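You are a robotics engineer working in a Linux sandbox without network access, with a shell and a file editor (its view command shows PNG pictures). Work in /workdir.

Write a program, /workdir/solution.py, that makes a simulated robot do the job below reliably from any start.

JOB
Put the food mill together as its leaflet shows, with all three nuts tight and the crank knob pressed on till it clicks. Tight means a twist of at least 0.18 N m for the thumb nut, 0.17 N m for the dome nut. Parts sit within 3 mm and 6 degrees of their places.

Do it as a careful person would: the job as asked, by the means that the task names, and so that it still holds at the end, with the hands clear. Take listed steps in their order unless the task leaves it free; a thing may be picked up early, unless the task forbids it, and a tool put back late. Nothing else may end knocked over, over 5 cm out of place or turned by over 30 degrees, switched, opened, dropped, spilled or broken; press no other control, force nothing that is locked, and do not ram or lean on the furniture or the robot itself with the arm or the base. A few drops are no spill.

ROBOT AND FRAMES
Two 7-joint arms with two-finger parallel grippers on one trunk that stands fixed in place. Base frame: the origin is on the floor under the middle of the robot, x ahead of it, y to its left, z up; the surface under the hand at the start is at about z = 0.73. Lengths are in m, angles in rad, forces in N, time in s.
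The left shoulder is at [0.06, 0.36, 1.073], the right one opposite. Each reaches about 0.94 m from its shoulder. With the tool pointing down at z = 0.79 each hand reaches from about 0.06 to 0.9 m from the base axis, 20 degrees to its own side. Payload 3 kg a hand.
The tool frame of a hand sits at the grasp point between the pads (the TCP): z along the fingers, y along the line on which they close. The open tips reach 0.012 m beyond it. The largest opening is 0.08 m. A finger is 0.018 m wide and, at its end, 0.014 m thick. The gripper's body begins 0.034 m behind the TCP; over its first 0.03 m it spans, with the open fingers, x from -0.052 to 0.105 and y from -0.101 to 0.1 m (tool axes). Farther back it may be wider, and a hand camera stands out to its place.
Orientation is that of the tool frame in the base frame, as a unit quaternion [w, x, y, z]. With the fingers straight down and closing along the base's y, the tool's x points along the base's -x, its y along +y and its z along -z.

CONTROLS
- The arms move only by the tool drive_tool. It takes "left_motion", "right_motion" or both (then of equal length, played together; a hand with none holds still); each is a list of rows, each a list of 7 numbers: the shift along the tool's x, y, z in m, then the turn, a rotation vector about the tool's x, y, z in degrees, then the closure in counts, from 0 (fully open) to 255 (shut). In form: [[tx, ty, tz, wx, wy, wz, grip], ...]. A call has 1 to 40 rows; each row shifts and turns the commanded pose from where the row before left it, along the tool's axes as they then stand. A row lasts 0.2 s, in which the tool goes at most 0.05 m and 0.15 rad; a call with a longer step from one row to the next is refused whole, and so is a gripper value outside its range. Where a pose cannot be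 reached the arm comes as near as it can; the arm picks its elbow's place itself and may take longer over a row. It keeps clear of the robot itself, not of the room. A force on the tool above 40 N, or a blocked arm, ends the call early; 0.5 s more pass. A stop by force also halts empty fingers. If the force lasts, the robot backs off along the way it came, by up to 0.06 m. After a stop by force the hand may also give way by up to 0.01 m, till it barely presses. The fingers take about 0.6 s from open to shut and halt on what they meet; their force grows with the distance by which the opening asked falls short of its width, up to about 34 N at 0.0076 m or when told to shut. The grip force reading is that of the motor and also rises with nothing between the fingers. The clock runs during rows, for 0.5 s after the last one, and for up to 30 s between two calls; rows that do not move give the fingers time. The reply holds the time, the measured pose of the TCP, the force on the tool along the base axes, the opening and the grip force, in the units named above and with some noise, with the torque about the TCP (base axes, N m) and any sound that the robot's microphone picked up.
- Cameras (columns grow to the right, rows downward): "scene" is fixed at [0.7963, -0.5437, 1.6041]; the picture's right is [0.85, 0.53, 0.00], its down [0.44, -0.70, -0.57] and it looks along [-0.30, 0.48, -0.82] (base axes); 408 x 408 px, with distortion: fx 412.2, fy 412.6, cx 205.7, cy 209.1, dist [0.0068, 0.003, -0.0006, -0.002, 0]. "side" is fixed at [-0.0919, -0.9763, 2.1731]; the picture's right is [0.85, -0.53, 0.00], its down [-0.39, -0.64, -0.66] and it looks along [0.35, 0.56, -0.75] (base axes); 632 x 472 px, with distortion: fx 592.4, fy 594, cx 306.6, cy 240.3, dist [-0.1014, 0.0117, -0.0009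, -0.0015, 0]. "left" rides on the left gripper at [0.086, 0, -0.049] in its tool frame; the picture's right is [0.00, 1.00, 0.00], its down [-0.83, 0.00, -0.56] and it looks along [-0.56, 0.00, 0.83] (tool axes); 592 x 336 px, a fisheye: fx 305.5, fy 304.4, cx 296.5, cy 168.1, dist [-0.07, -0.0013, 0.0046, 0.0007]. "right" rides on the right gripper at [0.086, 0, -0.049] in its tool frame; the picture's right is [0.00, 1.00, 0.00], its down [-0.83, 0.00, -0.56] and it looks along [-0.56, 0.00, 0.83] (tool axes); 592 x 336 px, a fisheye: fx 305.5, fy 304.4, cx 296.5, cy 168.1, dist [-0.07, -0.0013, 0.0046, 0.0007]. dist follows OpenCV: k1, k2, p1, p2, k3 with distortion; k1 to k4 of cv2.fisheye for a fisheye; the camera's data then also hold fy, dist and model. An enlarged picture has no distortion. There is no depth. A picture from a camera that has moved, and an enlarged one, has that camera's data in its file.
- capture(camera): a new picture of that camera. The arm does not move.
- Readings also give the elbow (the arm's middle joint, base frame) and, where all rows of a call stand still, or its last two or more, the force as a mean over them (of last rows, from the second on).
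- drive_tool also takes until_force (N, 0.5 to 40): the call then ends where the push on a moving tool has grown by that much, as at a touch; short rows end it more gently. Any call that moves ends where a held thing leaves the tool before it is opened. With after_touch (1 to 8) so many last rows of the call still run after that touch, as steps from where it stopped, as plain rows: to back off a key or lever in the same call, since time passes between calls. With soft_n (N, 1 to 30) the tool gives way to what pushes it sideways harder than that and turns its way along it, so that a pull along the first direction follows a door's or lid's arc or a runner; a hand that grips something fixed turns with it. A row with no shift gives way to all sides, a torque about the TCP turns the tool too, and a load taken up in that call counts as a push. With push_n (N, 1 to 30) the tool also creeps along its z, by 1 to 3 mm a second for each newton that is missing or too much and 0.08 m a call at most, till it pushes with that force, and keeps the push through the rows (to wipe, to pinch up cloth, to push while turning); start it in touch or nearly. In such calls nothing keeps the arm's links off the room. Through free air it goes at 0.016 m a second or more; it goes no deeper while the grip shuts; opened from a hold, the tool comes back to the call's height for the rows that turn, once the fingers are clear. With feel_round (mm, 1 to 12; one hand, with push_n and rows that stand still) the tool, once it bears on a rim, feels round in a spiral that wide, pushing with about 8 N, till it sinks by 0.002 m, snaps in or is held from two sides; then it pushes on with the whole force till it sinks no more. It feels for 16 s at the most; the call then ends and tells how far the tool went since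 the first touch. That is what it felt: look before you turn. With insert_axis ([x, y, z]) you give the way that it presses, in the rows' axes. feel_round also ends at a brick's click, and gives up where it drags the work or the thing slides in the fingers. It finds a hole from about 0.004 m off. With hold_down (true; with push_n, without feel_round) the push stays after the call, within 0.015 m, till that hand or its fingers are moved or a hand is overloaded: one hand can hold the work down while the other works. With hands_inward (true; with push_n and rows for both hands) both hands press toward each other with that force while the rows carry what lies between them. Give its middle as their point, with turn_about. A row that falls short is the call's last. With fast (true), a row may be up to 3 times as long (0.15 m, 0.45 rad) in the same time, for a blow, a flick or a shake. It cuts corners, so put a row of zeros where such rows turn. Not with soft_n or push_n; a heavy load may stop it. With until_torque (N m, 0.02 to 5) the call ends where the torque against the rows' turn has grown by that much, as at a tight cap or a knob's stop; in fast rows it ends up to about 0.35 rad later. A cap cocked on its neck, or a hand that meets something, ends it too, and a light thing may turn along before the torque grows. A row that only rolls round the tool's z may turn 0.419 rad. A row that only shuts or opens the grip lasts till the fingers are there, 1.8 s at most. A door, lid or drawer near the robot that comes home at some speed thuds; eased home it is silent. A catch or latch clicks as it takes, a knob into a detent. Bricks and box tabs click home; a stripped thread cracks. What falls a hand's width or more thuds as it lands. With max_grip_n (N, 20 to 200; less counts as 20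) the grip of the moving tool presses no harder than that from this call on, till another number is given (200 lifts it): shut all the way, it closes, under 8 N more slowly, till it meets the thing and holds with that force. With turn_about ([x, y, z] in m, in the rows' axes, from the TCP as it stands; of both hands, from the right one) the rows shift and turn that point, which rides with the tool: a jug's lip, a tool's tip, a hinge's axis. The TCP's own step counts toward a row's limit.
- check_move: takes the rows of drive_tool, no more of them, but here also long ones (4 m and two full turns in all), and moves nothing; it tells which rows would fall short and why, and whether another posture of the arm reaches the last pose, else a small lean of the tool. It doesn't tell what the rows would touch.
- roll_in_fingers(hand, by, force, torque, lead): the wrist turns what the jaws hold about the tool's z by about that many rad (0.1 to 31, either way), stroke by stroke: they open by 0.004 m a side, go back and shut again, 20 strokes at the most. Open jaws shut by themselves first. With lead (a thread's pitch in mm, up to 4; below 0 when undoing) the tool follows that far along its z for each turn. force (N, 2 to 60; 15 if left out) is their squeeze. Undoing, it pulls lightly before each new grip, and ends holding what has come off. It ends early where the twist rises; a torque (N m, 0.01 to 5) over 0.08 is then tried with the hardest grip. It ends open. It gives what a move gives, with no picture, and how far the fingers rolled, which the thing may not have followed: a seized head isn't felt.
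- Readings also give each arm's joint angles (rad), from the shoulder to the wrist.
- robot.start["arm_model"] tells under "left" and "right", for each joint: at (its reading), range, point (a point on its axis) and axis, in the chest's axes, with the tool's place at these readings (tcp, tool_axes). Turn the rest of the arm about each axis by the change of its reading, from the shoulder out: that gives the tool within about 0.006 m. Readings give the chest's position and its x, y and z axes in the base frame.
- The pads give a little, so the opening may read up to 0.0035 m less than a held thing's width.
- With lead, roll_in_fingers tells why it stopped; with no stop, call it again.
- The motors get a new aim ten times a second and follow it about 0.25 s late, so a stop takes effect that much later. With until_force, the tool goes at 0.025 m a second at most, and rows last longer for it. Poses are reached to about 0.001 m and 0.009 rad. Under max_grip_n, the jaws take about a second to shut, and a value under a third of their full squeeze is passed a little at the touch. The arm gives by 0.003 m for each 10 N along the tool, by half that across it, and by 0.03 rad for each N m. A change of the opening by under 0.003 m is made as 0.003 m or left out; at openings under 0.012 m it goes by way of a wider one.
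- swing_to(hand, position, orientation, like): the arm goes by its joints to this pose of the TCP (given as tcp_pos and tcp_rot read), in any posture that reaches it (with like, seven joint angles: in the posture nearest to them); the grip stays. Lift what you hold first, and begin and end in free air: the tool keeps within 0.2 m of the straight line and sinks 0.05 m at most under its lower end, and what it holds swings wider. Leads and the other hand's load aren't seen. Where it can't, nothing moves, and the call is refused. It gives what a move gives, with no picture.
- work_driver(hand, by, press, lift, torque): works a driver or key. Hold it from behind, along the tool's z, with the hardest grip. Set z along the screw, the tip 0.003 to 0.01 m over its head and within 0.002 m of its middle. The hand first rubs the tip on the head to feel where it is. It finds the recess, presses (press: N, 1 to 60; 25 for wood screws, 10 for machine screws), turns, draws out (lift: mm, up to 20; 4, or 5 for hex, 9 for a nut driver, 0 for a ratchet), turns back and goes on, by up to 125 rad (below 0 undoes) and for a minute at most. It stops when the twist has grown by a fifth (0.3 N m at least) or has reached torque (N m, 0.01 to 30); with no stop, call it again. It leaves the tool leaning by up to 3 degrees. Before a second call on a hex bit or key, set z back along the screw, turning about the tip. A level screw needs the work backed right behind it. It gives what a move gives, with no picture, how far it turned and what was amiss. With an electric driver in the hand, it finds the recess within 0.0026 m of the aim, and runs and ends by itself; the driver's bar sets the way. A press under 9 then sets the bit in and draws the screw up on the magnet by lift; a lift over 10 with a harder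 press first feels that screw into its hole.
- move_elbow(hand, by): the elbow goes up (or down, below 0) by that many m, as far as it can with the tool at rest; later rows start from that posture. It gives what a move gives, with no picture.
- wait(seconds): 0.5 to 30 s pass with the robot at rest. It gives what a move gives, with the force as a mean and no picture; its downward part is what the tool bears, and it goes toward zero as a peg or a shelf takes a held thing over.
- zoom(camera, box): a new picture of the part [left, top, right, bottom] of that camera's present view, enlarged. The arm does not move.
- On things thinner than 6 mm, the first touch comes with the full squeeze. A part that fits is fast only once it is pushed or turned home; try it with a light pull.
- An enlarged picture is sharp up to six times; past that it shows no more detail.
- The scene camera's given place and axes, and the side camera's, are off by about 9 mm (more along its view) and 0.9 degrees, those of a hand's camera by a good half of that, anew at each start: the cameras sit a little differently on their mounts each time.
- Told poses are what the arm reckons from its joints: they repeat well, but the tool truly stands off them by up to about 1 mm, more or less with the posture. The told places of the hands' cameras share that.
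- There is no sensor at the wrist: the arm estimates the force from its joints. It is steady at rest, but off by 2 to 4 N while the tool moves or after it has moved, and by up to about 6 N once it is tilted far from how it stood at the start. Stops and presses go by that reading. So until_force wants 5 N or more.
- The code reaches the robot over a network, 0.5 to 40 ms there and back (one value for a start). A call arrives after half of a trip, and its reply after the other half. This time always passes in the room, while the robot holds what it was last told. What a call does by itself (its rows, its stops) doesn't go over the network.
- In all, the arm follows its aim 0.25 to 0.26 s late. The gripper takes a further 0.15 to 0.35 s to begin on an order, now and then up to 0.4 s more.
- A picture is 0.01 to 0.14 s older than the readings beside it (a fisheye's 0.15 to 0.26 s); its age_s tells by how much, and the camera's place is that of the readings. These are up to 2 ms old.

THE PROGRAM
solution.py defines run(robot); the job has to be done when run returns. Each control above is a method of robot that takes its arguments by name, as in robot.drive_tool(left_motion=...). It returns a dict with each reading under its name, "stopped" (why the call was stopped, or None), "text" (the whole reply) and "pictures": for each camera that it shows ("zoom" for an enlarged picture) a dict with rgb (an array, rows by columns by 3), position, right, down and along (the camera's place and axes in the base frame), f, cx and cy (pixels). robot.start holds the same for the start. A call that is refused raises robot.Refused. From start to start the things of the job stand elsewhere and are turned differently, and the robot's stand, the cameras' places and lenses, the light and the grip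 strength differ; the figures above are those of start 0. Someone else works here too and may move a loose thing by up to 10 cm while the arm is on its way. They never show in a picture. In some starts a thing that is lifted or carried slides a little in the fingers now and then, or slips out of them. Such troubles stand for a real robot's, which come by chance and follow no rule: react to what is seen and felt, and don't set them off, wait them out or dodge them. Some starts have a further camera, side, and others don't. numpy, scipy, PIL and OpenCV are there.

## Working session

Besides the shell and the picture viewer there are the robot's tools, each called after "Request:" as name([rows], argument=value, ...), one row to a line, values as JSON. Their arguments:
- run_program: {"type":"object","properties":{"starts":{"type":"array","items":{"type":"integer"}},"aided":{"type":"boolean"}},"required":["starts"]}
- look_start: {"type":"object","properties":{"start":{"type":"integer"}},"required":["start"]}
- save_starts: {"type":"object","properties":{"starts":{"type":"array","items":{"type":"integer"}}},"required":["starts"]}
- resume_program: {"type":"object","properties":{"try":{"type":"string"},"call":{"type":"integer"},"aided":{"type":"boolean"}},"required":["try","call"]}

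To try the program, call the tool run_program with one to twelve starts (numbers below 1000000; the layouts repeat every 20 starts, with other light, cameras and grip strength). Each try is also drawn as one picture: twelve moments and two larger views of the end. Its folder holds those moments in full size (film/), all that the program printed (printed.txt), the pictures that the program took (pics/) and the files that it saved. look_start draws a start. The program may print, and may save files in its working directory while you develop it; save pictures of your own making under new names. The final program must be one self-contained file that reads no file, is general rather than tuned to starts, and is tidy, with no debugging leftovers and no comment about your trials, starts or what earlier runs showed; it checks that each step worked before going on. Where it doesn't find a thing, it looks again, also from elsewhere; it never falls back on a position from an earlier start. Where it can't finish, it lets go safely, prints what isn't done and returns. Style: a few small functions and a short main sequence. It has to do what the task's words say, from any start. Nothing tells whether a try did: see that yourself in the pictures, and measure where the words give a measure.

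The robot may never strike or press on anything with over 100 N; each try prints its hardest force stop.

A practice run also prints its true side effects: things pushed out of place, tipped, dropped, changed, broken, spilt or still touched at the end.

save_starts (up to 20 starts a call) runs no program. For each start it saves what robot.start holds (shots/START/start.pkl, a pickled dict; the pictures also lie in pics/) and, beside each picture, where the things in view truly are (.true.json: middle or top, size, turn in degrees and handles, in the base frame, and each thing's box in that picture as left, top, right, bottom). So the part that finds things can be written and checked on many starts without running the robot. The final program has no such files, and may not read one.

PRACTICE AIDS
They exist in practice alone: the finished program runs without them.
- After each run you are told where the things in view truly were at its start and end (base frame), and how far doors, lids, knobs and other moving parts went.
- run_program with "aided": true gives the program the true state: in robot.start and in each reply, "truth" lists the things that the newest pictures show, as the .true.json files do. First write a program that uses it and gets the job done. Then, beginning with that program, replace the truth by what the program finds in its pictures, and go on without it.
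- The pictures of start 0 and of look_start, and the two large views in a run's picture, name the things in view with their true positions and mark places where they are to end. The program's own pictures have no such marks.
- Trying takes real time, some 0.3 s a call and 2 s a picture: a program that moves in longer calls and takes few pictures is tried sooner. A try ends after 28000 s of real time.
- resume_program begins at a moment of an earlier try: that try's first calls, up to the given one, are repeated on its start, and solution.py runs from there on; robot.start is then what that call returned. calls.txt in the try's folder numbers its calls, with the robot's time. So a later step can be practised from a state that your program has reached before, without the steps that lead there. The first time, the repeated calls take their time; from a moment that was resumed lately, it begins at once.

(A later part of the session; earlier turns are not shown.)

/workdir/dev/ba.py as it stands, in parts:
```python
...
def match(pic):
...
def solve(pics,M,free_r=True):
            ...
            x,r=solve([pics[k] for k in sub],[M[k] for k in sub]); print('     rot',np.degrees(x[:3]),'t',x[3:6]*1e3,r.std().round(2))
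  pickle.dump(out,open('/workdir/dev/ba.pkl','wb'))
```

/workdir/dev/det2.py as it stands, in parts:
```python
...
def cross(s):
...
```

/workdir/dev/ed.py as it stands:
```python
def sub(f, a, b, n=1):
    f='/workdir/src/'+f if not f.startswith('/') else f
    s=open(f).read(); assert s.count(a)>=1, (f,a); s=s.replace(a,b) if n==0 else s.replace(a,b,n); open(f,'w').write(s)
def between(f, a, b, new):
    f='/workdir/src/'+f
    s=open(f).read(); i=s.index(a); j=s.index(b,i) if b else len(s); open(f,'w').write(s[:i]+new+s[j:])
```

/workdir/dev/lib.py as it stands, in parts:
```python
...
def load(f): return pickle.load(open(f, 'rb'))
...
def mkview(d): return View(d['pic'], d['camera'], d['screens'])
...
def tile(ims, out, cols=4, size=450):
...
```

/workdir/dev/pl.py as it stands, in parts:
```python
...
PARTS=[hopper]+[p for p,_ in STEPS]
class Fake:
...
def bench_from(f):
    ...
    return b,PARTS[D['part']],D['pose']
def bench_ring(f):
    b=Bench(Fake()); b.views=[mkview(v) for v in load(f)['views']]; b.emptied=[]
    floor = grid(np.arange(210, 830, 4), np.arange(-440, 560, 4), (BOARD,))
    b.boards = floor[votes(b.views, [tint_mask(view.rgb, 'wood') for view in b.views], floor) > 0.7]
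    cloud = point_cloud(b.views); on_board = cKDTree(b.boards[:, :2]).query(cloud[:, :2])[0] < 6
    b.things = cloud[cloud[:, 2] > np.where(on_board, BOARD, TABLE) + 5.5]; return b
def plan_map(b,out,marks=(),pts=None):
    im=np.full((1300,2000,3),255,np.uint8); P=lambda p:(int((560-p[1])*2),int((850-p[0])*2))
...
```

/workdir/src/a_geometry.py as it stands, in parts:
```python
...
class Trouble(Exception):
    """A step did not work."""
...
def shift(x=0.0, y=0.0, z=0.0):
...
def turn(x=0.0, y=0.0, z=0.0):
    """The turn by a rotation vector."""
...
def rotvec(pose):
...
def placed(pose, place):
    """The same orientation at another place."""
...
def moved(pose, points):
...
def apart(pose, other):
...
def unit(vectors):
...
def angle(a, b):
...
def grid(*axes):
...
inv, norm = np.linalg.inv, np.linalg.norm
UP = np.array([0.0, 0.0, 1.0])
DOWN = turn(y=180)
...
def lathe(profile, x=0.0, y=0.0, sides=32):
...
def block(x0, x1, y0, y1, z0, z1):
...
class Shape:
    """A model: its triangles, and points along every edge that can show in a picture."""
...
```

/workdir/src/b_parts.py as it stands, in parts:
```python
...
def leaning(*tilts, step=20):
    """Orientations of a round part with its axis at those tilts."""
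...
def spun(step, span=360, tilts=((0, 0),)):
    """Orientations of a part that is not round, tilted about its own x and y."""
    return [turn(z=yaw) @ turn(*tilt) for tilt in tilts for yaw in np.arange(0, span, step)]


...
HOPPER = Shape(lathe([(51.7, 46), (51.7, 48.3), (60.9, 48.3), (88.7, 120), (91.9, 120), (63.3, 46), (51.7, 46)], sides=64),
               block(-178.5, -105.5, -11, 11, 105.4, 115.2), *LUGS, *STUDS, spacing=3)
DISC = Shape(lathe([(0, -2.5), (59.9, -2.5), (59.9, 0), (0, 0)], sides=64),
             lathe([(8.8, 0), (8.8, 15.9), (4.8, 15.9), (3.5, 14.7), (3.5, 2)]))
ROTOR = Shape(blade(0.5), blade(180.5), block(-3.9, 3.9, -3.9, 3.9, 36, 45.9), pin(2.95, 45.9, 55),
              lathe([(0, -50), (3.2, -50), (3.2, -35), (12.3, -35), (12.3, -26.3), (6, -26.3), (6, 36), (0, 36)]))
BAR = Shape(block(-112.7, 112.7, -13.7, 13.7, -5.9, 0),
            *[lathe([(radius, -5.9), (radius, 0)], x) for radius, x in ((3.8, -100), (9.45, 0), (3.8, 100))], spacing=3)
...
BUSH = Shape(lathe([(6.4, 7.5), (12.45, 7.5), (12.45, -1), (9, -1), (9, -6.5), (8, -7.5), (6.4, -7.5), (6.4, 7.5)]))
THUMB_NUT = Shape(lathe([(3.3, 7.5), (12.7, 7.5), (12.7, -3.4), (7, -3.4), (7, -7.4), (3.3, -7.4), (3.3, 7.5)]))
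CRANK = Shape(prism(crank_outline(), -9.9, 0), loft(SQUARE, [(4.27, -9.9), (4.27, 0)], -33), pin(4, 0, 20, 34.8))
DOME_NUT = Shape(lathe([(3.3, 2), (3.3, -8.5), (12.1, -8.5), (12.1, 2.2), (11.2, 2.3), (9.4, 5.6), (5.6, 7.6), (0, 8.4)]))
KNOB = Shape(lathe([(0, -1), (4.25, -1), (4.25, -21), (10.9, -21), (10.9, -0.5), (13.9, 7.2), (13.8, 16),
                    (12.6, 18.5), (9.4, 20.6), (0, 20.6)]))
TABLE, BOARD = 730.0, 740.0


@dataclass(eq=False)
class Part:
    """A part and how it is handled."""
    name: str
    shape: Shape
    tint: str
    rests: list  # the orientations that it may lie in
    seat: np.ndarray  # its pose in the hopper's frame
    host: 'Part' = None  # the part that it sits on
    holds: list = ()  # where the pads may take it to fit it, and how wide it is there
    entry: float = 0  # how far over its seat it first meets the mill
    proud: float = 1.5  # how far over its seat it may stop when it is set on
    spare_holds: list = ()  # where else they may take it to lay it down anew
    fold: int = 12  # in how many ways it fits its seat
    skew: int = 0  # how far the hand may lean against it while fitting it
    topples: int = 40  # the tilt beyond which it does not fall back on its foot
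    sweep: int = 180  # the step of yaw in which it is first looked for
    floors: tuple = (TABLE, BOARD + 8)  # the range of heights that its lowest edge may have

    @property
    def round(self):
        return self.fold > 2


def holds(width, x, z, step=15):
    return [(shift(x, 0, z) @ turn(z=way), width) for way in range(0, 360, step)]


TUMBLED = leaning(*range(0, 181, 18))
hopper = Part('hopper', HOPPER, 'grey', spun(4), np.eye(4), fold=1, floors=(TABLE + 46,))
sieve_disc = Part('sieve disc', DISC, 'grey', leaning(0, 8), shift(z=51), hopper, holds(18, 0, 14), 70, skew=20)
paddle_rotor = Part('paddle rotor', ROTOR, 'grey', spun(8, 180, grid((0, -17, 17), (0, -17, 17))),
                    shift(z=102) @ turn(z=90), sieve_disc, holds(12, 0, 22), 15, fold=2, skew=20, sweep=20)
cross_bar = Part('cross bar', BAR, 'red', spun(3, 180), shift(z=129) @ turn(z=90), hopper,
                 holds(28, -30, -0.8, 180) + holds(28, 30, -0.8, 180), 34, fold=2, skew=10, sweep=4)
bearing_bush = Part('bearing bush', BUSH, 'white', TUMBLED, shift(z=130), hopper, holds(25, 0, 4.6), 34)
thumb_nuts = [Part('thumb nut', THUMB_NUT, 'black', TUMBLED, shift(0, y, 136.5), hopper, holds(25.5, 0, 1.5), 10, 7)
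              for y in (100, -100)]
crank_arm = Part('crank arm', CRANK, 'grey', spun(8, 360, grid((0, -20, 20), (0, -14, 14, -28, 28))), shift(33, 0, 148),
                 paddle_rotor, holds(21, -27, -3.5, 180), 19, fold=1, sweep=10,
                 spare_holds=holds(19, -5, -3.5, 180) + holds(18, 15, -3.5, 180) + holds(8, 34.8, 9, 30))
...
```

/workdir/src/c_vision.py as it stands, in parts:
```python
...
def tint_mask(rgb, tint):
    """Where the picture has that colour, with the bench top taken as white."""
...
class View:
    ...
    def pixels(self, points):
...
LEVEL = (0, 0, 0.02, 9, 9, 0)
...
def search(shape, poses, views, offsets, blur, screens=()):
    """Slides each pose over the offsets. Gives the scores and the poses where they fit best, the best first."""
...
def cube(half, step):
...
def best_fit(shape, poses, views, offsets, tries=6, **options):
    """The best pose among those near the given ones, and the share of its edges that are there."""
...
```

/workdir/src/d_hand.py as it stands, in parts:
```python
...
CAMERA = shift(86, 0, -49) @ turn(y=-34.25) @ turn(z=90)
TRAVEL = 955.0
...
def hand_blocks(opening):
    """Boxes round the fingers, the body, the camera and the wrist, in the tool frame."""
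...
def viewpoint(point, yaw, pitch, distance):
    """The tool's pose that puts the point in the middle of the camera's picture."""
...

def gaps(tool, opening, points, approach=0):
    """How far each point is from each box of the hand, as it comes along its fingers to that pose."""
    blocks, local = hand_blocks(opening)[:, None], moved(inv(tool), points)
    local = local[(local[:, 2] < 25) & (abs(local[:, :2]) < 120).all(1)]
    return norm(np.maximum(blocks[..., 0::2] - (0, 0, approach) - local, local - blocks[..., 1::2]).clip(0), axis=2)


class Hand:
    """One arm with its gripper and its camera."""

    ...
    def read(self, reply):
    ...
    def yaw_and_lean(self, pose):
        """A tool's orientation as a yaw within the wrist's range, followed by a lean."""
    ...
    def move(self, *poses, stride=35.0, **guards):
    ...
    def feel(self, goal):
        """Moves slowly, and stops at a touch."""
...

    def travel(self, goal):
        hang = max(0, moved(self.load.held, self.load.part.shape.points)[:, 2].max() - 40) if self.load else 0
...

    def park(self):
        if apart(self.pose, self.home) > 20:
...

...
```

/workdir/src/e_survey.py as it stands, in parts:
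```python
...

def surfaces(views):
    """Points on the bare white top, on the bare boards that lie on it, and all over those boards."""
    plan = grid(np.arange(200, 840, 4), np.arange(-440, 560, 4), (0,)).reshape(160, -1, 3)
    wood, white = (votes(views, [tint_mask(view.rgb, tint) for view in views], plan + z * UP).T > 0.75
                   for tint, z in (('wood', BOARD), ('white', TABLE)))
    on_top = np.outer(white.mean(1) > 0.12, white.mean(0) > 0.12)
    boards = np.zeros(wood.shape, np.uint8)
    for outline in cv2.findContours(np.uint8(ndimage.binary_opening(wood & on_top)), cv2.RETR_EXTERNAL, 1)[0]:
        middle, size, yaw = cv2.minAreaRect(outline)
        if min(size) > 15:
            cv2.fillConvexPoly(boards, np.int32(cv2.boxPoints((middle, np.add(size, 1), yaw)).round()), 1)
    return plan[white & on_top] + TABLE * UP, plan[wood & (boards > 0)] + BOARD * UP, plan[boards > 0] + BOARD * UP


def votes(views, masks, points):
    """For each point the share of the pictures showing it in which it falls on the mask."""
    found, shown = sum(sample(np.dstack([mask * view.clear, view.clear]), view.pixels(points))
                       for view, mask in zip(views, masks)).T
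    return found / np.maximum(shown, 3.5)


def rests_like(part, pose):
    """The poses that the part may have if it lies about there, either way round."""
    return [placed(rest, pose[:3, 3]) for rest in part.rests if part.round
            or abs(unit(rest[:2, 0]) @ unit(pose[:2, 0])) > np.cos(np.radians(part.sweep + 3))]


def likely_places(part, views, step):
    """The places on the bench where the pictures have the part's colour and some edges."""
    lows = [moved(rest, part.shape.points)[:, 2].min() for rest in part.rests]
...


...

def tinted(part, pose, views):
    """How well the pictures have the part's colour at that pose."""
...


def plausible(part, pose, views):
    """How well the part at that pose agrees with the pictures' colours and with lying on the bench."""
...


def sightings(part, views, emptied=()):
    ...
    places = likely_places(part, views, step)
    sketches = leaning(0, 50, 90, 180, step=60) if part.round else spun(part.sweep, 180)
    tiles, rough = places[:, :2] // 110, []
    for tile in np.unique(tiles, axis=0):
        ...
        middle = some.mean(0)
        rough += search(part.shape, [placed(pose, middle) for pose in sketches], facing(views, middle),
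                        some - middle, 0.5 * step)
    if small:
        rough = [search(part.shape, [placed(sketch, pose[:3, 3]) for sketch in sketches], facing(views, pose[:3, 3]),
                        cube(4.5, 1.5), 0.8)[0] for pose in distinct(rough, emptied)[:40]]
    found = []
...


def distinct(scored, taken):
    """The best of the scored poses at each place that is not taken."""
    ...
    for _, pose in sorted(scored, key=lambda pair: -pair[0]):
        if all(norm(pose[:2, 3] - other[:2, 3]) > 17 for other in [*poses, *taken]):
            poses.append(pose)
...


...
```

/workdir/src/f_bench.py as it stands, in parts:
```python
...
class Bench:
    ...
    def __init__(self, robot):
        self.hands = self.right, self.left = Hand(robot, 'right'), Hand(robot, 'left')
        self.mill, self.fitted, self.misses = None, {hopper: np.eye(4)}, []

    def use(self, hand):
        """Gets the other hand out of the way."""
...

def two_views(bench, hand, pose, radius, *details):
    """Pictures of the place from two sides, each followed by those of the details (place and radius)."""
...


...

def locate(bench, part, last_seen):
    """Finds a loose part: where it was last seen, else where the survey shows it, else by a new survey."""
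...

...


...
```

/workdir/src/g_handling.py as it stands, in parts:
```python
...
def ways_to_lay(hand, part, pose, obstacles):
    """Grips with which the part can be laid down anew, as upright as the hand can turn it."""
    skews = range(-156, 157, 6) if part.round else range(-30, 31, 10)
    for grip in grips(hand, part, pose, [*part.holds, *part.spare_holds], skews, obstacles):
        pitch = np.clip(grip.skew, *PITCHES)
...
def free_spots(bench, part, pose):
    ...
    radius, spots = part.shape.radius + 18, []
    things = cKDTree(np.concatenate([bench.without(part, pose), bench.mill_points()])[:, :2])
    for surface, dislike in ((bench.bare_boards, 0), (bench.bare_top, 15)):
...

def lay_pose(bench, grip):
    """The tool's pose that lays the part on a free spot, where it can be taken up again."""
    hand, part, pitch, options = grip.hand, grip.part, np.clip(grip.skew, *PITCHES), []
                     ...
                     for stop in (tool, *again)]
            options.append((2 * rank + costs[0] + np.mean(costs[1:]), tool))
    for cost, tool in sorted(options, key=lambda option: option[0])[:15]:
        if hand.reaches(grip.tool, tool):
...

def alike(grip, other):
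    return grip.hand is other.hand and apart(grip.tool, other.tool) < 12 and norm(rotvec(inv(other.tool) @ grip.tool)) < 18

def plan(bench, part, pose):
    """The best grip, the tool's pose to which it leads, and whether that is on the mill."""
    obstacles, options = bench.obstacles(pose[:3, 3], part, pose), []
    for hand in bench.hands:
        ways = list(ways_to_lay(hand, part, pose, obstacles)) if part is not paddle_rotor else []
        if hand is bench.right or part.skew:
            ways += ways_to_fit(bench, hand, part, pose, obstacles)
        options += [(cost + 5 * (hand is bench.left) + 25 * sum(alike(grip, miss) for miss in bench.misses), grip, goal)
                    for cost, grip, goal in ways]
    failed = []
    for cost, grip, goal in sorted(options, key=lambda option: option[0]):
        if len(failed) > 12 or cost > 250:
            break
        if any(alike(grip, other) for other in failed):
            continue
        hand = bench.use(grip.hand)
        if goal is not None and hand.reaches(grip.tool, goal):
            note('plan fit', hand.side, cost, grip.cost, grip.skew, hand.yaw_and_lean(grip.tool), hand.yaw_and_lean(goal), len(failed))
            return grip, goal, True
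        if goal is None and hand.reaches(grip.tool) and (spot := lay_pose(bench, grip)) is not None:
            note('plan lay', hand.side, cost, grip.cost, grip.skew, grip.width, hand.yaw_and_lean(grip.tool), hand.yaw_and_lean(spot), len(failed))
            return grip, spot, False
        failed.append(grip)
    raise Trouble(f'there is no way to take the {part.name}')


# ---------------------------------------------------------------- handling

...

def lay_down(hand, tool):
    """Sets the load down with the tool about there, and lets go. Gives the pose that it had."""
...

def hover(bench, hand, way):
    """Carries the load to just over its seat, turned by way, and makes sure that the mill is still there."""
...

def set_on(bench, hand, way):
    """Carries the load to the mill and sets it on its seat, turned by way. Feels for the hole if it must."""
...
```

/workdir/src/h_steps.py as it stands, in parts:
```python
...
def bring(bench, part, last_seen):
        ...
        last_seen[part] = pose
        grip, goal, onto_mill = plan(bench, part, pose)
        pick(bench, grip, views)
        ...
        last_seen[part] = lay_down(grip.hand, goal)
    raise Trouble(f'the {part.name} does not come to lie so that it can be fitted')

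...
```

```bash
cd /workdir && python - <<'EOF'
import sys; sys.path.insert(0,'/workdir/dev')
from ed import *
# ---- parts
sub('b_parts.py','''    """Orientations of a part that is not round, tilted about its own x and y."""
    return [turn(z=yaw) @ turn(*tilt) for tilt in tilts for yaw in np.arange(0, span, step)]''',
'''    """Orientations of a part that is not round, tilted by each roll and pitch."""
    return [turn(z=yaw) @ turn(y=pitch) @ turn(x=roll) for roll, pitch in tilts for yaw in np.arange(0, span, step)]''')
sub('b_parts.py','''TABLE, BOARD = 730.0, 740.0
''','''RIBS = [(120, 75, 4, 45), (70, 75, 4, 45), (-5, 60, 20, 5), (-5, -60, 20, 5), (-70, 110, 20, 3), (-70, 85, 20, 4),
        (-70, 45, 20, 5)]
PARTS_BOARD = Shape(block(-165, 165, -145, 145, -10, 0), lathe([(9, 0), (9, 18), (3.6, 18)], 95, -75, 16),
                    *[block(x - dx, x + dx, y - dy, y + dy, 0, 8) for x, y, dx, dy in RIBS], spacing=3)
TABLE, BOARD = 730.0, 740.0
''')
between('b_parts.py','@dataclass(eq=False)',None,'''@dataclass(eq=False)
class Part:
    """A part and how it is handled."""
    name: str
    shape: Shape
    tint: str
    sketches: list  # the orientations in which it is first looked for
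    rests: list  # the orientations that it may lie in
    seat: np.ndarray  # its pose in the hopper's frame
    host: 'Part' = None  # the part that it sits on
    holds: list = ()  # where the pads may take it to fit it, and how wide it is there
    entry: float = 0  # how far over its seat it first meets the mill
    proud: float = 1.5  # how far over its seat it may stop when it is set on
    spare_holds: list = ()  # where else they may take it to lay it down anew
    fold: int = 12  # in how many ways it fits its seat
    skew: int = 0  # how far the hand may lean against it while fitting it
    topples: int = 40  # the tilt beyond which it does not fall back on its foot
    floors: tuple = (TABLE, BOARD + 8)  # the range of heights that its lowest edge may have

    @property
    def round(self):
        return self.fold > 2


def holds(width, x, z, step=15):
    return [(shift(x, 0, z) @ turn(z=way), width) for way in range(0, 360, step)]


ROUGH, TUMBLED = leaning(0, 50, 90, 180, step=60), leaning(*range(0, 181, 18))
hopper = Part('hopper', HOPPER, 'grey', spun(360), spun(4), np.eye(4), fold=1, floors=(TABLE + 46,))
sieve_disc = Part('sieve disc', DISC, 'grey', leaning(0, 15, step=30), leaning(0, 8, 16, 24, step=12), shift(z=51),
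                  hopper, holds(18, 0, 14), 70, skew=20)
paddle_rotor = Part('paddle rotor', ROTOR, 'grey', spun(20, 180) + spun(20, 360, [(0, 118)]),
                    spun(8, 180, grid((0, -20, 20), (0, -15, 15))) + spun(8, 360, grid((0, -10, 10), (108, 120))),
                    shift(z=102) @ turn(z=90), sieve_disc, holds(12, 0, 22), 15, fold=2, skew=20, topples=55)
cross_bar = Part('cross bar', BAR, 'red', spun(4, 180), spun(3, 180, grid((0,), (0, -5, 5))), shift(z=129) @ turn(z=90),
                 hopper, holds(28, -30, -0.8, 180) + holds(28, 30, -0.8, 180), 34, fold=2, skew=10)
bearing_bush = Part('bearing bush', BUSH, 'white', ROUGH, TUMBLED, shift(z=130), hopper, holds(25, 0, 4.6), 34)
thumb_nuts = [Part('thumb nut', THUMB_NUT, 'black', ROUGH, TUMBLED, shift(0, y, 136.5), hopper, holds(25.5, 0, 1.5),
                   10, 6.4) for y in (100, -100)]
crank_arm = Part('crank arm', CRANK, 'grey', spun(10, 180, [(0, 0), (90, 0)]),
                 spun(8, 360, [*grid((0, -20, 20, -90, 90), (0, -14, 14)), (0, -28), (0, 28), (0, -165)]),
                 shift(33, 0, 148), paddle_rotor, holds(21, -27, -3.5, 180), 19, fold=1,
                 spare_holds=holds(19, -5, -3.5, 180) + holds(18, 15, -3.5, 180) + holds(8, 34.8, 11, 30))
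dome_nut = Part('dome nut', DOME_NUT, 'gold', ROUGH, TUMBLED, shift(z=156.5), paddle_rotor, holds(24.5, 0, -2.3), 9, 6.6)
crank_knob = Part('crank knob', KNOB, 'black', ROUGH, leaning(0, 65, 84, 105, 180, step=15), shift(67.8, 0, 169),
                  crank_arm, holds(28, 0, 11.5), 20, 3, topples=22)


''')
# ---- survey
between('e_survey.py','def surfaces(views):','def votes(','''def surfaces(views):
    """Points on the bare white top, on the bare boards that lie on it, and all over those boards and their ribs."""
    plan = grid(np.arange(200, 840, 4), np.arange(-440, 560, 4), (0,)).reshape(160, -1, 3)
    wood, white = (ndimage.binary_opening(votes(views, [tint_mask(view.rgb, tint) for view in views], plan + z * UP).T > 0.75)
                   for tint, z in (('wood', BOARD), ('white', TABLE)))
    patches = ndimage.label(white)[0]
    white &= np.bincount(patches.ravel())[patches] > 300
    top, boards, fits = np.zeros(wood.shape, np.uint8), np.zeros(wood.shape, np.uint8), []
    cv2.fillConvexPoly(top, cv2.convexHull(cv2.findNonZero(np.uint8(white))), 1)
    for outline in cv2.findContours(np.uint8(wood) & top, cv2.RETR_EXTERNAL, 1)[0]:
        (column, row), size, yaw = cv2.minAreaRect(outline)
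        if min(size) > 15:
            cv2.fillConvexPoly(boards, np.int32(cv2.boxPoints(((column, row), np.add(size, 1), yaw)).round()), 1)
        if min(size) > 60:
            poses = [shift(*plan[round(row), round(column)] + BOARD * UP) @ turn(z=way - yaw) for way in range(0, 360, 90)]
            steps = np.arange(-30, 31, 1.5)
            fits.append(best_fit(PARTS_BOARD, poses, views, grid(steps, steps, (0,)), 2, stiff=LEVEL))
    ribs = np.concatenate([np.zeros((0, 3)), *[moved(pose, PARTS_BOARD.points) for pose, share in fits if share > 0.5]])
    note('board', *[x for fit in fits for x in fit])
    return plan[white] + TABLE * UP, plan[wood & (boards > 0)] + BOARD * UP, np.r_[plan[boards > 0] + BOARD * UP, ribs]


''')
between('e_survey.py','def rests_like(','def likely_places(','''def rests_like(part, pose):
    """The poses that the part may have if it lies about there, either way round."""
    tolerance = 23 if part is paddle_rotor else 180 if part.round or part is hopper else 13
    return [placed(rest, pose[:3, 3]) for rest in part.rests
            if angle(abs(unit(rest[:2, 0]) @ unit(pose[:2, 0])), 1) <= tolerance]


''')
sub('e_survey.py','''    sketches = leaning(0, 50, 90, 180, step=60) if part.round else spun(part.sweep, 180)
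''','')
sub('e_survey.py','for pose in sketches]','for pose in part.sketches]')
sub('e_survey.py','for sketch in sketches], facing(views, pose[:3, 3]),\n                        cube','for sketch in part.sketches],\n                        facing(views, pose[:3, 3]), cube')
EOF
cd dev && cat > t14.py <<'EOF'
from pl import *
import lib
def note(*a): print('   ',*[(f'{x[:3,3].round(1)}/{rotvec(x)[2].round(1)}' if isinstance(x,np.ndarray) and x.shape==(4,4) else round(x,2) if isinstance(x,float) else x) for x in a],end='')
lib.note=note
ims=[]
for d in sorted(glob.glob('/workdir/runs/0[12]*')):
    R=sorted(glob.glob(d+'/ring*.pkl'))
    for f in R[:1]+R[1:][-1:]:
        V=[mkview(v) for v in load(f)['views']]
        if len(V)!=10: continue
        print(f[14:],end=''); t=time.process_time(); top,bare,boards=surfaces(V); print('  ',round(time.process_time()-t,1))
        im=np.zeros((320,500,3),np.uint8); px=lambda P:(((840-P[:,0])/2).astype(int).clip(0,319),((560-P[:,1])/2).astype(int).clip(0,499))
        im[px(top)]=255; im[px(boards)]=(255,0,0); im[px(bare)]=(255,180,60); im=cv2.dilate(im,np.ones((2,2))); im[px(boards[boards[:,2]>745])]=(0,0,255); ims.append(im)
tile(ims,'a.png',6,250)
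EOF
OMP_NUM_THREADS=1 python t14.py
```

```text
016_start16/ring001.pkl    board [581.   -0.2 740.3]/-0.0 0.62   1.6
016_start2/ring001.pkl    board [579.  100.4 740. ]/-0.1 0.59   1.5
017_start16/ring001.pkl    board [580.8  -0.3 740.2]/-0.1 0.62   1.5
017_start16/ring036.pkl    board [580.2  -0.4 740.2]/0.0 0.7   1.5
018_start16/ring001.pkl    board [580.9  -0.3 740.3]/-0.0 0.62   1.4
019_start16/ring001.pkl    board [581.6  -0.2 739.5]/-0.0 0.63   1.5
019_start2/ring001.pkl    board [579.6 100.  739.3]/-0.1 0.59   1.5
019_start2/ring049.pkl    board [579.1  99.8 739. ]/-0.0 0.77   1.5
020_start0/ring001.pkl    board [580.8  50.4 739. ]/-0.0 0.6   1.5
020_start1/ring001.pkl    board [480.4 149.8 739.5]/0.1 0.62   1.5
020_start1/ring039.pkl    board [481.3 150.2 739.6]/0.2 0.61   1.3
020_start10/ring001.pkl    board [479.6  50.1 739.6]/-0.1 0.68   1.6
020_start10/ring011.pkl    board [479.5  50.2 739.6]/-0.1 0.69   2.2
020_start11/ring001.pkl    board [430.7 150.9 739.4]/0.1 0.69   1.8
020_start11/ring043.pkl    board [430.9 150.4 739.2]/0.2 0.7   1.8
020_start15/ring001.pkl    board [580.4 100.6 739.2]/0.1 0.68   1.8
020_start15/ring053.pkl    board [580.3 101.  739.6]/0.0 0.69   1.7
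020_start19/ring001.pkl    board [630.1 200.5 739.2]/0.0 0.64   1.7
020_start6/ring001.pkl    board [480.9 149.  739.4]/-0.0 0.64   1.9
020_start9/ring001.pkl    board [627.2 123.9 739.1]/1.3 0.66   2.1
021_start20/ring001.pkl    board [581.6  49.5 739.1]/0.1 0.58   2.0
021_start20/ring085.pkl    board [580.6  49.7 738.7]/0.1 0.82   1.6
021_start21/ring001.pkl    board [480.1 150.  739.3]/0.2 0.65   1.8
021_start24/ring001.pkl    board [628.5  50.4 739.1]/-0.2 0.61   1.7
021_start24/ring068.pkl    board [628.9  53.4 739.1]/0.0 0.75   2.6
021_start26/ring001.pkl    board [480.7 150.8 739.4]/0.0 0.68   1.7
021_start26/ring114.pkl    board [480.2 150.4 739.2]/0.1 0.85   1.9
021_start30/ring001.pkl    board [480.6  51.  739.3]/-0.1 0.67   1.8
021_start30/ring149.pkl    board [478.8  52.2 739.1]/-0.0 0.8   2.2
021_start33/ring001.pkl    board [580.8 101.2 739.2]/0.0 0.66   1.7
021_start33/ring084.pkl    board [579.8 100.9 739.2]/-0.0 0.83   2.1
021_start35/ring001.pkl    board [580.7 100.6 739.2]/-0.0 0.69   1.8
021_start35/ring101.pkl    board [580.2 100.6 739.1]/0.0 0.83   1.9
021_start37/ring001.pkl    board [430.6  51.2 739.2]/0.0 0.66   2.1
021_start37/ring104.pkl    board [430.6  51.1 739.2]/0.0 0.85   2.0
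```

View /workdir/v/a.png

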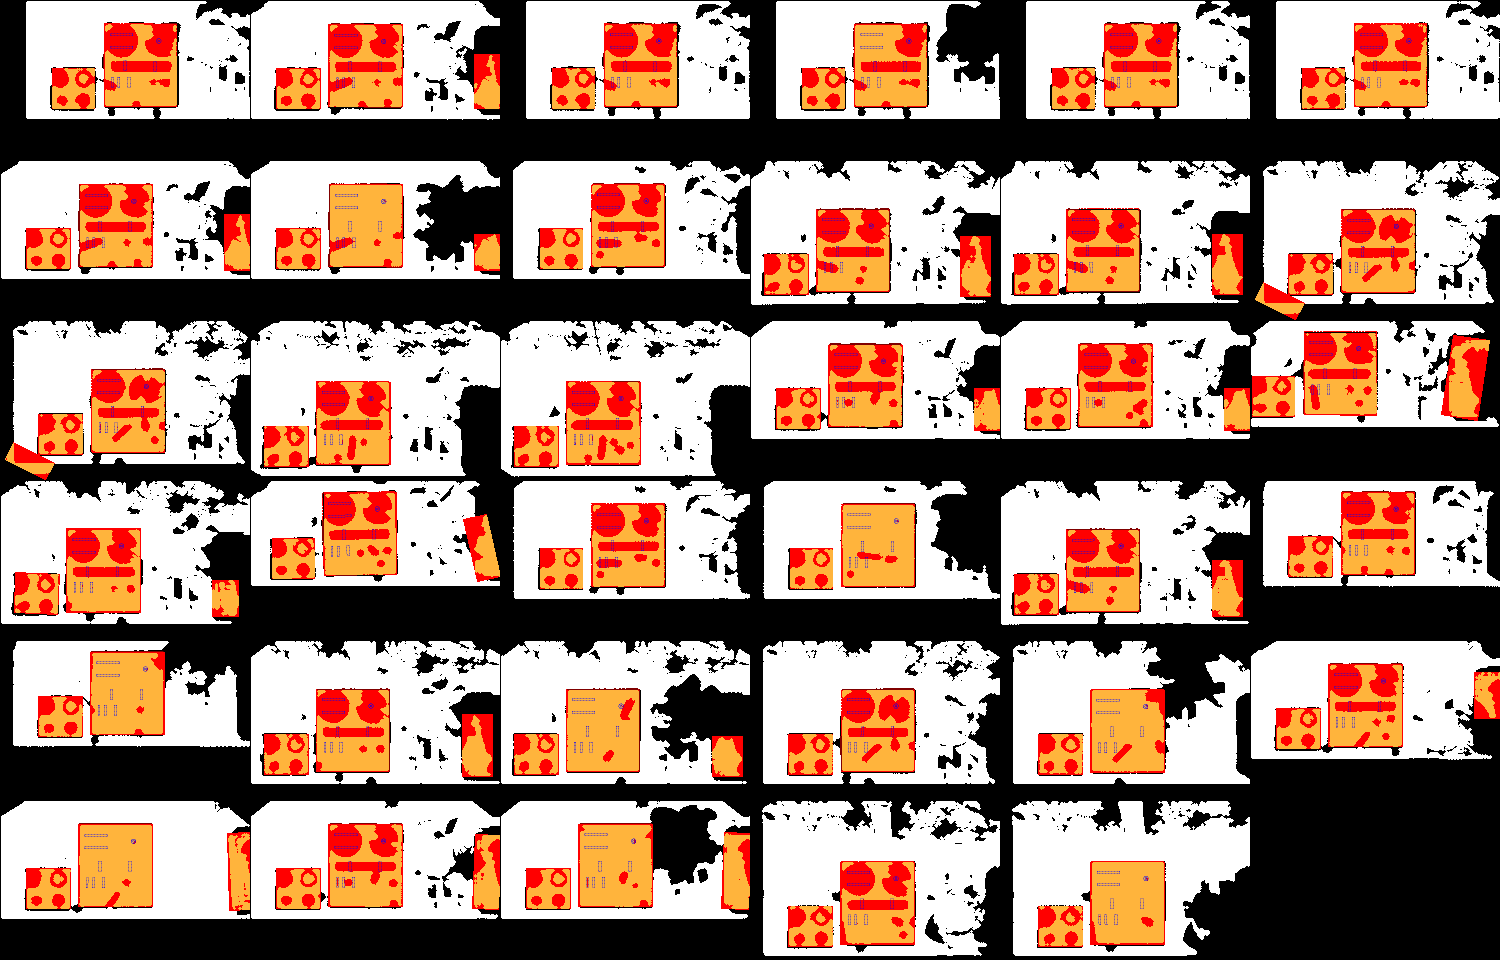

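```bash
cd /workdir && python - <<'EOF'
import sys; sys.path.insert(0,'/workdir/dev')
from ed import *
sub('e_survey.py','if share > 0.5]])','if share > 0.45]])')
between('d_hand.py','def gaps(','class Hand','''def gaps(tool, opening, points, approach=0):
    """How far each point is from each box of the hand, as it comes along its fingers to that pose; below 0 inside."""
    blocks, local = hand_blocks(opening)[:, None], moved(inv(tool), points)
    local = local[(local[:, 2] < 25) & (abs(local[:, :2]) < 120).all(1)]
    beyond = np.maximum(blocks[..., 0::2] - (0, 0, approach) - local, local - blocks[..., 1::2])
    return norm(beyond.clip(0), axis=2) + beyond.max(2).clip(max=0)


''')
between('d_hand.py','    def travel(self, goal):','    def park(','''    def arrives(self, goal):
        """Travels to the goal over the top of things, and tells whether the arm got there."""
        hang = max(0, moved(self.load.held, self.load.part.shape.points)[:, 2].max() - 40) if self.load else 0
        self.move(*self.route(goal, height=TRAVEL + hang))
        if not self.stopped and apart(self.pose, goal) > 5:
            self.move(goal)
        if apart(self.pose, goal) > 5: note('travel', self.side, self.pose, goal, self.reply['text'][:400].replace('\\n', ' '))
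        return not self.stopped and apart(self.pose, goal) < 5

    def travel(self, goal):
        if not self.arrives(goal):
            raise Trouble(f'the {self.side} hand did not get where it was sent')

''')
between('f_bench.py','def two_views(','def locate(','''def in_the_way(obstacles, eye, place, radius):
    """How many points of other things stand between the eye and a thing of that radius at the place."""
    along = (obstacles - place) @ unit(eye - place)
    aside = norm(np.cross(obstacles - place, unit(eye - place)), axis=1)
    return ((along > radius) & (aside < 25 * (1 - along / norm(eye - place)) + 5)).sum()


def two_views(bench, hand, pose, radius, *details):
    """Pictures of the place from two sides, each followed by those of the details (place and radius)."""
    place, obstacles = pose[:3, 3], bench.obstacles(pose[:3, 3])
    options = []
    for yaw, further in grid(hand.bearing(pose) + next(bench.turns) + np.arange(-150, 181, 30), (0, 90)):
        tool = viewpoint(place, yaw, 5, (330 if radius > 45 else 210) + further)
        blocked = min(15, in_the_way(obstacles, (tool @ CAMERA)[:3, 3], place, radius))
        options.append((hand.awkward(tool) + hand.crowding(shift(z=-20) @ tool, 80, obstacles) + further / 15 + blocked, tool))
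    views, sides = [], []
    for cost, tool in sorted(options, key=lambda option: option[0]):
        if cost < 45 and all(65 < angle(tool[:3, 1], side) for side in sides) and bench.use(hand).reaches(tool):
            hand.travel(tool)
            views += [hand.look(*detail) for detail in [(place, radius), *details]]
            sides.append(tool[:3, 1])
            if len(sides) == 2:
                return views
    raise Trouble('the camera cannot get a good view')


def fit_near(part, guess, views, screens):
    """The best pose of the part near the guess, in any way that it may lie, and the share of its edges that are there."""
    poses, offsets = [guess, *rests_like(part, guess)], cube(15, 3)
    colour = tinted(part, guess, views * 2, offsets)
    rough = search(part.shape, poses[::3], views, offsets[colour > colour.max() - 0.2], 2, screens)
    return max((best_fit(part.shape, [placed(pose, start[:3, 3]) for pose in poses], views, cube(4.5, 1.5), 3, screens=screens)
                for start in distinct(rough, [], 5)[:3]), key=lambda fit: fit[1])


def inspect(bench, part, guess):
    """Measures how a loose part lies near the guess. Gives its pose, the share of its edges seen, and the pictures."""
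    hand = bench.right if bench.right.stretch(placed(DOWN, guess[:3, 3])) < 700 else bench.left
    views = two_views(bench, hand, guess, part.shape.radius + 20)
    pose, share = fit_near(part, guess, views, bench.screens(part) if apart(guess, bench.mill) < 220 else ())
    if part.round:
        x, y, z = pose[:3, 2]
        pose = placed(turn(z=np.degrees(np.arctan2(y, x))) @ turn(y=angle(UP, (x, y, z))), pose[:3, 3])
    note('inspect', part.name, pose, share, views, part.shape, 'tilt', angle(UP, pose[:3, 2]), guess)
    return pose, share, views


''')
sub('f_bench.py','''        self.mill, self.fitted, self.misses = None, {hopper: np.eye(4)}, []
''','''        self.mill, self.fitted, self.misses = None, {hopper: np.eye(4)}, []
        self.turns = itertools.cycle((0, 10, 20))  # so that a second look is not the same as the first
''')
between('e_survey.py','def tinted(','def plausible(','''def tinted(part, pose, views, offsets=np.zeros(3)):
    """How well the pictures have the part's colour at that pose, or with each of the offsets."""
    masks = [tint_mask(view.rgb, part.tint) for view in views]
    core = moved(pose, 0.8 * part.shape.points[::len(part.shape.points) // 40])
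    return np.minimum(1, 0.3 + votes(views, masks, core + offsets[..., None, :]).mean(0))


''')
sub('e_survey.py','''def distinct(scored, taken):''','''def distinct(scored, taken, spacing=17):''')
sub('e_survey.py','''> 17 for other''','''> spacing for other''')
# ---- handling
sub('g_handling.py','''    skews = range(-156, 157, 6) if part.round else range(-30, 31, 10)
    for grip in grips(hand, part, pose, [*part.holds, *part.spare_holds], skews, obstacles):''','''    skews = range(-156, 157, 6) if part.round else range(-100, 101, 10)
    for grip in grips(hand, part, pose, [*part.holds, *part.spare_holds], skews, obstacles):''')
sub('g_handling.py','''    things = cKDTree(np.concatenate([bench.without(part, pose), bench.mill_points()])[:, :2])''',
'''    ribs = bench.boards[bench.boards[:, 2] > BOARD + 4]
    things = cKDTree(np.concatenate([bench.without(part, pose), bench.mill_points(), ribs])[:, :2])''')
sub('g_handling.py','''def lay_pose(bench, grip):
    """The tool's pose that lays the part on a free spot, where it can be taken up again."""''','''def lay_poses(bench, grip):
    """The tool's poses that lay the part on a free spot where it can be taken up again, the best first."""''')
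between('g_handling.py','    for cost, tool in sorted(options, key=lambda option: option[0])[:15]:','def alike(','''    return [tool for _, tool in sorted(options, key=lambda option: option[0])[:20]]


''')
sub('g_handling.py','''            options.append((2 * rank + costs[0] + np.mean(costs[1:]), tool))''','''            options.append((2 * rank + costs[0] + np.mean(costs[1:]), tool))''')
between('g_handling.py','def plan(bench','# ---------------------------------------------------------------- handling','''def plan(bench, part, pose):
    """The best grip and the tool's pose on the mill that it leads to, or None if the part must be laid down anew."""
    obstacles, options = bench.obstacles(pose[:3, 3], part, pose), []
    for hand in bench.hands:
        ways = list(ways_to_lay(hand, part, pose, obstacles))
        if hand is bench.right or part.skew:
            ways += ways_to_fit(bench, hand, part, pose, obstacles)
        options += [(cost + 5 * (hand is bench.left) + 25 * sum(alike(grip, miss) for miss in bench.misses), grip, goal)
                    for cost, grip, goal in ways]
    failed = []
    for cost, grip, goal in sorted(options, key=lambda option: option[0]):
        if len(failed) > 12 or cost > 300:
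            break
        if any(alike(grip, other) for other in failed):
            continue
        if bench.use(grip.hand).reaches(grip.tool):
            if any(grip.hand.reaches(grip.tool, end) for end in (lay_poses(bench, grip) if goal is None else [goal])):
                note('plan lay' if goal is None else 'plan fit', grip.hand.side, cost, grip.cost, grip.skew, grip.width, grip.hand.yaw_and_lean(grip.tool), len(failed))
                return grip, goal
        failed.append(grip)
    raise Trouble(f'there is no way to take the {part.name}')


''')
between('g_handling.py','def lay_down(','def hover(','''def lay_down(hand, tools):
    """Sets the load down at the first of the tool's poses that the arm gets to, and lets go. Gives the load's pose."""
    for tool in tools:
        if hand.reaches(tool) and hand.arrives(shift(z=25) @ tool):
            hand.feel(shift(z=-4) @ tool)
            pose = hand.pose @ hand.load.held
            note('laid', pose, hand.pose[:3, 3] - tool[:3, 3], hand.yaw_and_lean(tool))
            release(hand)
            return pose
        if hand.stopped:
            break
    raise Trouble(f'the {hand.load.part.name} cannot be laid down')


def recover(bench):
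    """After trouble: puts back what is still held, and raises the hands."""
    for hand in bench.hands[::-1]:
        with suppress(Trouble):
            if hand.load and hand.opening > 2:
                lay_down(hand, [hand.load.tool])
        hand.load = None
        hand.open(hand.opening + SPARE)
        if hand.pose[2, 3] < TRAVEL:
            hand.move(hand.pose @ shift(z=-35), stride=8)
            hand.move(shift(z=max(0, TRAVEL - hand.pose[2, 3])) @ hand.pose)


''')
between('g_handling.py','def set_on(',None,'''def sinks_in(hand, seat):
    """Touches the load down at spots that spiral out from its seat, till it goes in."""
    part, to_tool = hand.load.part, inv(hand.load.held)
    height = part.entry
    for count in range(25):
        aim = seat @ shift(*moved(turn(z=137.5 * count), (0.5 * np.sqrt(count), 0, 0)))
        hand.move(aim @ shift(z=height + 3) @ to_tool, stride=10)
        hand.feel(aim @ shift(z=-3) @ to_tool)
        height = (inv(seat) @ hand.pose @ hand.load.held)[2, 3]
        note('down', count, inv(seat) @ hand.pose @ hand.load.held)
        if height < part.proud + count / 20:
            return True
        hand.move(shift(z=3) @ hand.pose)
    return False


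def set_on(bench, hand, way):
    """Carries the load to the mill and sets it on its seat, turned by way."""
    part = hand.load.part
    for _ in range(3):
        seat = hover(bench, hand, way)
        if part is sieve_disc:
            return lower_disc(bench, hand, seat)
        if sinks_in(hand, seat):
            return
        hand.move(seat @ shift(z=part.entry + 20) @ inv(hand.load.held), stride=8)
        look_at_seat(bench, part)
    raise Trouble(f'the {part.name} does not go onto its seat')


''')
between('h_steps.py','        grip, goal, onto_mill = plan','    raise Trouble(f\'the {part.name} does not come','''        grip, goal = plan(bench, part, pose)
        hand = grip.hand
        pick(bench, grip, views)
        if goal is not None:
            hand.clicked = False
            set_on(bench, hand, inv(bench.seat(part)) @ goal @ grip.held)
            return hand.pose @ hand.load.held
        last_seen[part] = lay_down(hand, lay_poses(bench, hand.load))
''')
EOF
cd dev && cat > t15.py <<'EOF'
from pl import *
import re
names={p.name:p for p in PARTS}; rng=np.random.default_rng(0)
def centre(V):
    A=sum(np.eye(3)-np.outer(d,d) for d in D(V)); return np.linalg.solve(A,sum((np.eye(3)-np.outer(d,d))@v.eye for d,v in zip(D(V),V)))
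def D(V): return [unit(v.camera[:3,:3]@np.r_[(np.array(v.rgb.shape[1::-1])/2-v.middle)/v.focal,1]) for v in V]
cases=[('021_start35',n) for n in (76,78,83,85,66)]
for d in sorted(glob.glob('/workdir/runs/02[01]*')):
    for l in open(d+'/log.txt'):
        m=re.match(r'\[\d+\] inspect .* (0\.\d\d) tilt (\S+) #(\d+)',l)
        if m and float(m[1])>.6 and rng.random()<(.5 if float(m[2])>10 else .12): cases.append((d[14:],int(m[3])))
for r,n in cases:
    d=load(f'/workdir/runs/{r}/n{n:03d}.pkl'); V=[mkview(v) for v in d['views']]; part=names[d['args'][1]]; old=d['args'][2]
    guess=placed(np.eye(4) if part.round else turn(z=rng.normal()*3)@old,centre(V)+rng.normal(size=3)*4)
    t=time.process_time(); pose,share=fit_near(part,guess,V,())
    bad=apart(pose,old)>1.2 or angle(pose[:3,2],old[:3,2])>5
    print(*((r,n,part.name,pose[:3,3].round(),round(angle(UP,pose[:3,2])),round(share,2),'was',old[:3,3].round(),round(d['args'][3],2),'\n') if bad else (f'{part.name[-4:]}:{time.process_time()-t:.0f}s',)),end=' ')
EOF
OMP_NUM_THREADS=1 OPENBLAS_NUM_THREADS=1 timeout 560 python t15.py
```

```text
021_start35 76 thumb nut [498.  20. 751.] 89 0.85 was [493.   8. 741.] 0.38 
 021_start35 78 thumb nut [498.  20. 752.] 89 0.89 was [505.  25. 742.] 0.44 
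 021_start35 83 thumb nut [498.  20. 751.] 89 0.9 was [506.  27. 733.] 0.43 
  nut:2s  nut:2s  nut:2s knob:2s  nut:2s knob:1s  nut:2s  nut:2s  arm:2s  nut:2s  nut:2s knob:1s knob:2s knob:2s  arm:2s  nut:3s  arm:3s knob:2s  nut:2s  nut:2s  nut:2s  nut:2s  arm:3s  arm:2s bush:2s  nut:2s  nut:2s  nut:2s  arm:2s  bar:1s bush:2s  nut:2s  nut:2s  nut:2s  nut:2s  nut:2s  bar:1s 
```

```bash
cd /workdir && python - <<'EOF'
import sys; sys.path.insert(0,'/workdir/dev')
from ed import *
sub('g_handling.py','''        hand.load = None
        hand.open(hand.opening + SPARE)
''','''        if hand.load:
            hand.load = None
            hand.open(hand.opening + SPARE)
''')
sub('g_handling.py','@ to_tool, stride=10)','@ to_tool, stride=10, until_force=8)')
s=open('/workdir/dev/pl.py').read(); i=s.index('def bench_ring'); j=s.index('def plan_map')
s=s[:i]+'''def bench_ring(f):
    b=Bench(Fake()); b.views=[mkview(v) for v in load(f)['views']]; b.emptied=[]; b.sighted={}
    b.bare_top,b.bare_boards,b.boards=surfaces(b.views)
    cloud = point_cloud(b.views); on_board = cKDTree(b.boards[:, :2]).query(cloud[:, :2])[0] < 6
    b.things = cloud[cloud[:, 2] > np.where(on_board, BOARD, TABLE) + 7.5]; return b
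Hand.park=lambda s:None
'''+s[j:]
open('/workdir/dev/pl.py','w').write(s)
EOF
cd dev && cat > t16.py <<'EOF'
from pl import *
def go(run,ring,pl,pose=None):
    b=bench_ring(f'/workdir/runs/{run}/ring{ring:03d}.pkl'); o,part,p=bench_from(f'/workdir/runs/{run}/plan{pl:03d}.pkl'); b.mill,b.fitted=o.mill,o.fitted
    if pose=='sight':
        t=time.process_time(); p=b.sightings(part)[0]; print('sight',time.process_time()-t, p[:3,:3].round(2))
    t=time.process_time(); g,goal=plan(b,part,p); print('  t',round(time.process_time()-t,1), g.tool[:3,3])
    if goal is None: T=lay_poses(b,g)[0]; note('  lay',T,T@g.held)
go('021_start26',72,68,'sight'); go('021_start24',68,85); go('021_start33',46,48); go('021_start20',85,87); go('021_start35',1,67);  go('021_start35',1,39); go('021_start26',1,68)
EOF
OMP_NUM_THREADS=1 OPENBLAS_NUM_THREADS=1 timeout 560 python t16.py 2>&1 | grep -v ^board
```

```text
sightings crank arm [(0.56, 597, -6, 738), (0.48, 352, 321, 734), (0.42, 547, 4, 734)]
sight 47.086375131 [[ 1.   -0.01  0.  ]
 [ 0.    0.19 -0.98]
 [ 0.01  0.98  0.19]]
plan lay left 180.85000806131467 25.445246156552777 -100 8 (np.float64(-89.8830812137395), array([-21.15,  -0.52,   0.  ])) 0
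  t 10.3 [631.56 -13.7  750.48]
  lay [345.27 -46.13 755.94]/[112.8 112.8 -26.1] [310.44 -39.09 743.17]/[74. -0. -0.]
plan fit right 3.4424552820714673 3.289699707322887 0 25.5 (np.float64(146.318969739988), array([-2.3 , -0.46,  0.  ])) 0
  t 4.5 [437.55 182.3  745.41]
plan fit right 5.148758343228101 4.861532197378214 0 25.5 (np.float64(-7.087183877672032), array([-1.82,  0.23,  0.  ])) 0
  t 8.4 [395.5  -18.58 745.66]
plan lay right 46.86600385707043 2.5326705237370937 -30 8 (np.float64(-7.619270335428666), array([1.52, 2.31, 0.  ])) 0
  t 7.7 [541.43  46.74 769.37]
  lay [660.57  25.14 768.35]/[-78.2 135.5  18.1] [631.69  44.72 750.63]/[ -3.9   1.  -30. ]
plan lay left 179.25484529451046 16.27865481831998 144 25.5 (np.float64(-78.87139057546506), array([-3.38, -8.68,  0.  ])) 0
  t 3.7 [456.23 274.14 750.75]
  lay [457.18  14.3  759.57]/[-125.   -72.1  -58.3] [460.17  20.29 753.15]/[-38.1  92.   56.5]
plan fit right 40.327110153229356 40.02087614551992 0 25.5 (np.float64(105.89055745468767), array([-1.18, -0.71,  0.  ])) 0
  t 6.7 [511.68 164.23 758.49]
plan lay right 41.683042308744604 1.6830423087446005 0 8 (np.float64(27.624403408360337), array([ 0.35, -0.2 ,  0.  ])) 0
  t 13.9 [392.18 314.35 758.42]
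  lay [327.38 -81.86 758.4 ]/[-127.3  127.3    0. ] [344.78 -51.72 739.9 ]/[  -0.    0. -120.]
```

```bash
cd /workdir/dev && cat > t17.py <<'EOF'
from pl import *
run='021_start35'
b=bench_ring(f'/workdir/runs/{run}/ring001.pkl'); o,part,p=bench_from(f'/workdir/runs/{run}/plan039.pkl'); b.mill,b.fitted=o.mill,o.fitted
obs=b.obstacles(p[:3,3],part,p)
print([(round(g.hand.yaw_and_lean(g.tool)[0]),round(g.cost),round(g.tool[2,3])) for g in grips(b.right,part,p,part.holds,[0],obs)])
T=b.without(part,p); T=T[norm(T[:,:2]-p[:2,3],axis=1)<45]
im=np.zeros((500,500,3),np.uint8); px=lambda q:(int(250-(q[1]-p[1,3])*5),int(250-(q[0]-p[0,3])*5))
for q in T[np.argsort(T[:,2])]: cv2.circle(im,px(q),3,(0,255,0) if q[2]<752 else (255,255,0) if q[2]<758 else (255,0,0),-1)
for q in b.boards[b.boards[:,2]>745]: cv2.circle(im,px(q),2,(80,80,255),-1)
ims=[im]
V=[mkview(v) for v in load('/workdir/runs/021_start26/ring072.pkl')['views']]; c=np.array([561,45,749.])
for v in facing(V,c):
    u=v.pixels(c); m=tint_mask(v.rgb,'grey'); ims.append(cv2.resize(cv2.getRectSubPix(np.uint8(v.rgb*(1-.0*m[...,None])+m[...,None]*(0,0,50)),(130,130),tuple(map(float,u))),None,fx=4,fy=4,interpolation=cv2.INTER_CUBIC))
tile(ims,'a.png',3,400)
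P=likely_places(crank_arm,V,5.3); print(len(P),np.sort(norm(P-c,axis=1))[:5])
W=[mkview(v) for v in load('/workdir/runs/021_start26/n071.pkl')['views']]
q,s=fit_near(crank_arm,shift(*c)@turn(z=156),W,()); note(q,s); print(q[:3,:3].round(2))
print([round(float(s),2) for s,_ in search(CRANK,[placed(k,q[:3,3]) for k in crank_arm.sketches],facing(V,c),cube(5.3,5.3),2.6)][:4], best_fit(CRANK,[q],facing(V,c),cube(3,1.5))[1],plausible(crank_arm,q,V))
EOF
OMP_NUM_THREADS=1 OPENBLAS_NUM_THREADS=1 timeout 560 python t17.py 2>&1 | grep -v ^board
```

```text
[(121, 75, 755), (121, 50, 758), (136, 177, 755), (136, 101, 758), (151, 204, 755), (151, 127, 758), (166, 146, 755), (166, 99, 758), (181, 118, 755), (181, 81, 758), (196, 135, 755), (196, 90, 758), (211, 179, 755), (211, 113, 758), (226, 153, 755), (226, 88, 758), (241, 73, 755), (241, 57, 758), (-104, 86, 755), (-104, 75, 758), (-89, 90, 755), (-89, 78, 758), (-74, 55, 755), (-74, 53, 758), (-59, 84, 755), (-59, 59, 758), (-44, 181, 755), (-44, 105, 758), (-29, 204, 755), (-29, 127, 758), (-14, 145, 755), (-14, 98, 758), (1, 116, 755), (1, 79, 758), (16, 133, 755), (16, 88, 758), (31, 176, 755), (31, 110, 758), (46, 148, 755), (46, 82, 758), (61, 63, 755), (61, 47, 758), (76, 64, 755), (76, 53, 758), (91, 72, 755), (91, 60, 758), (106, 42, 755), (106, 40, 758)]
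71739 [2.87 4.86 4.91 7.   7.99]
[564.39  49.17 749.62]/[ -26.5 -115.   115. ] 0.8788904700245475
[[-0.91  0.04 -0.4 ]
 [ 0.4  -0.01 -0.91]
 [-0.04 -1.   -0.01]]
[0.38, 0.36, 0.36, 0.33] 0.7386131989555356 0.9429925680160522
```

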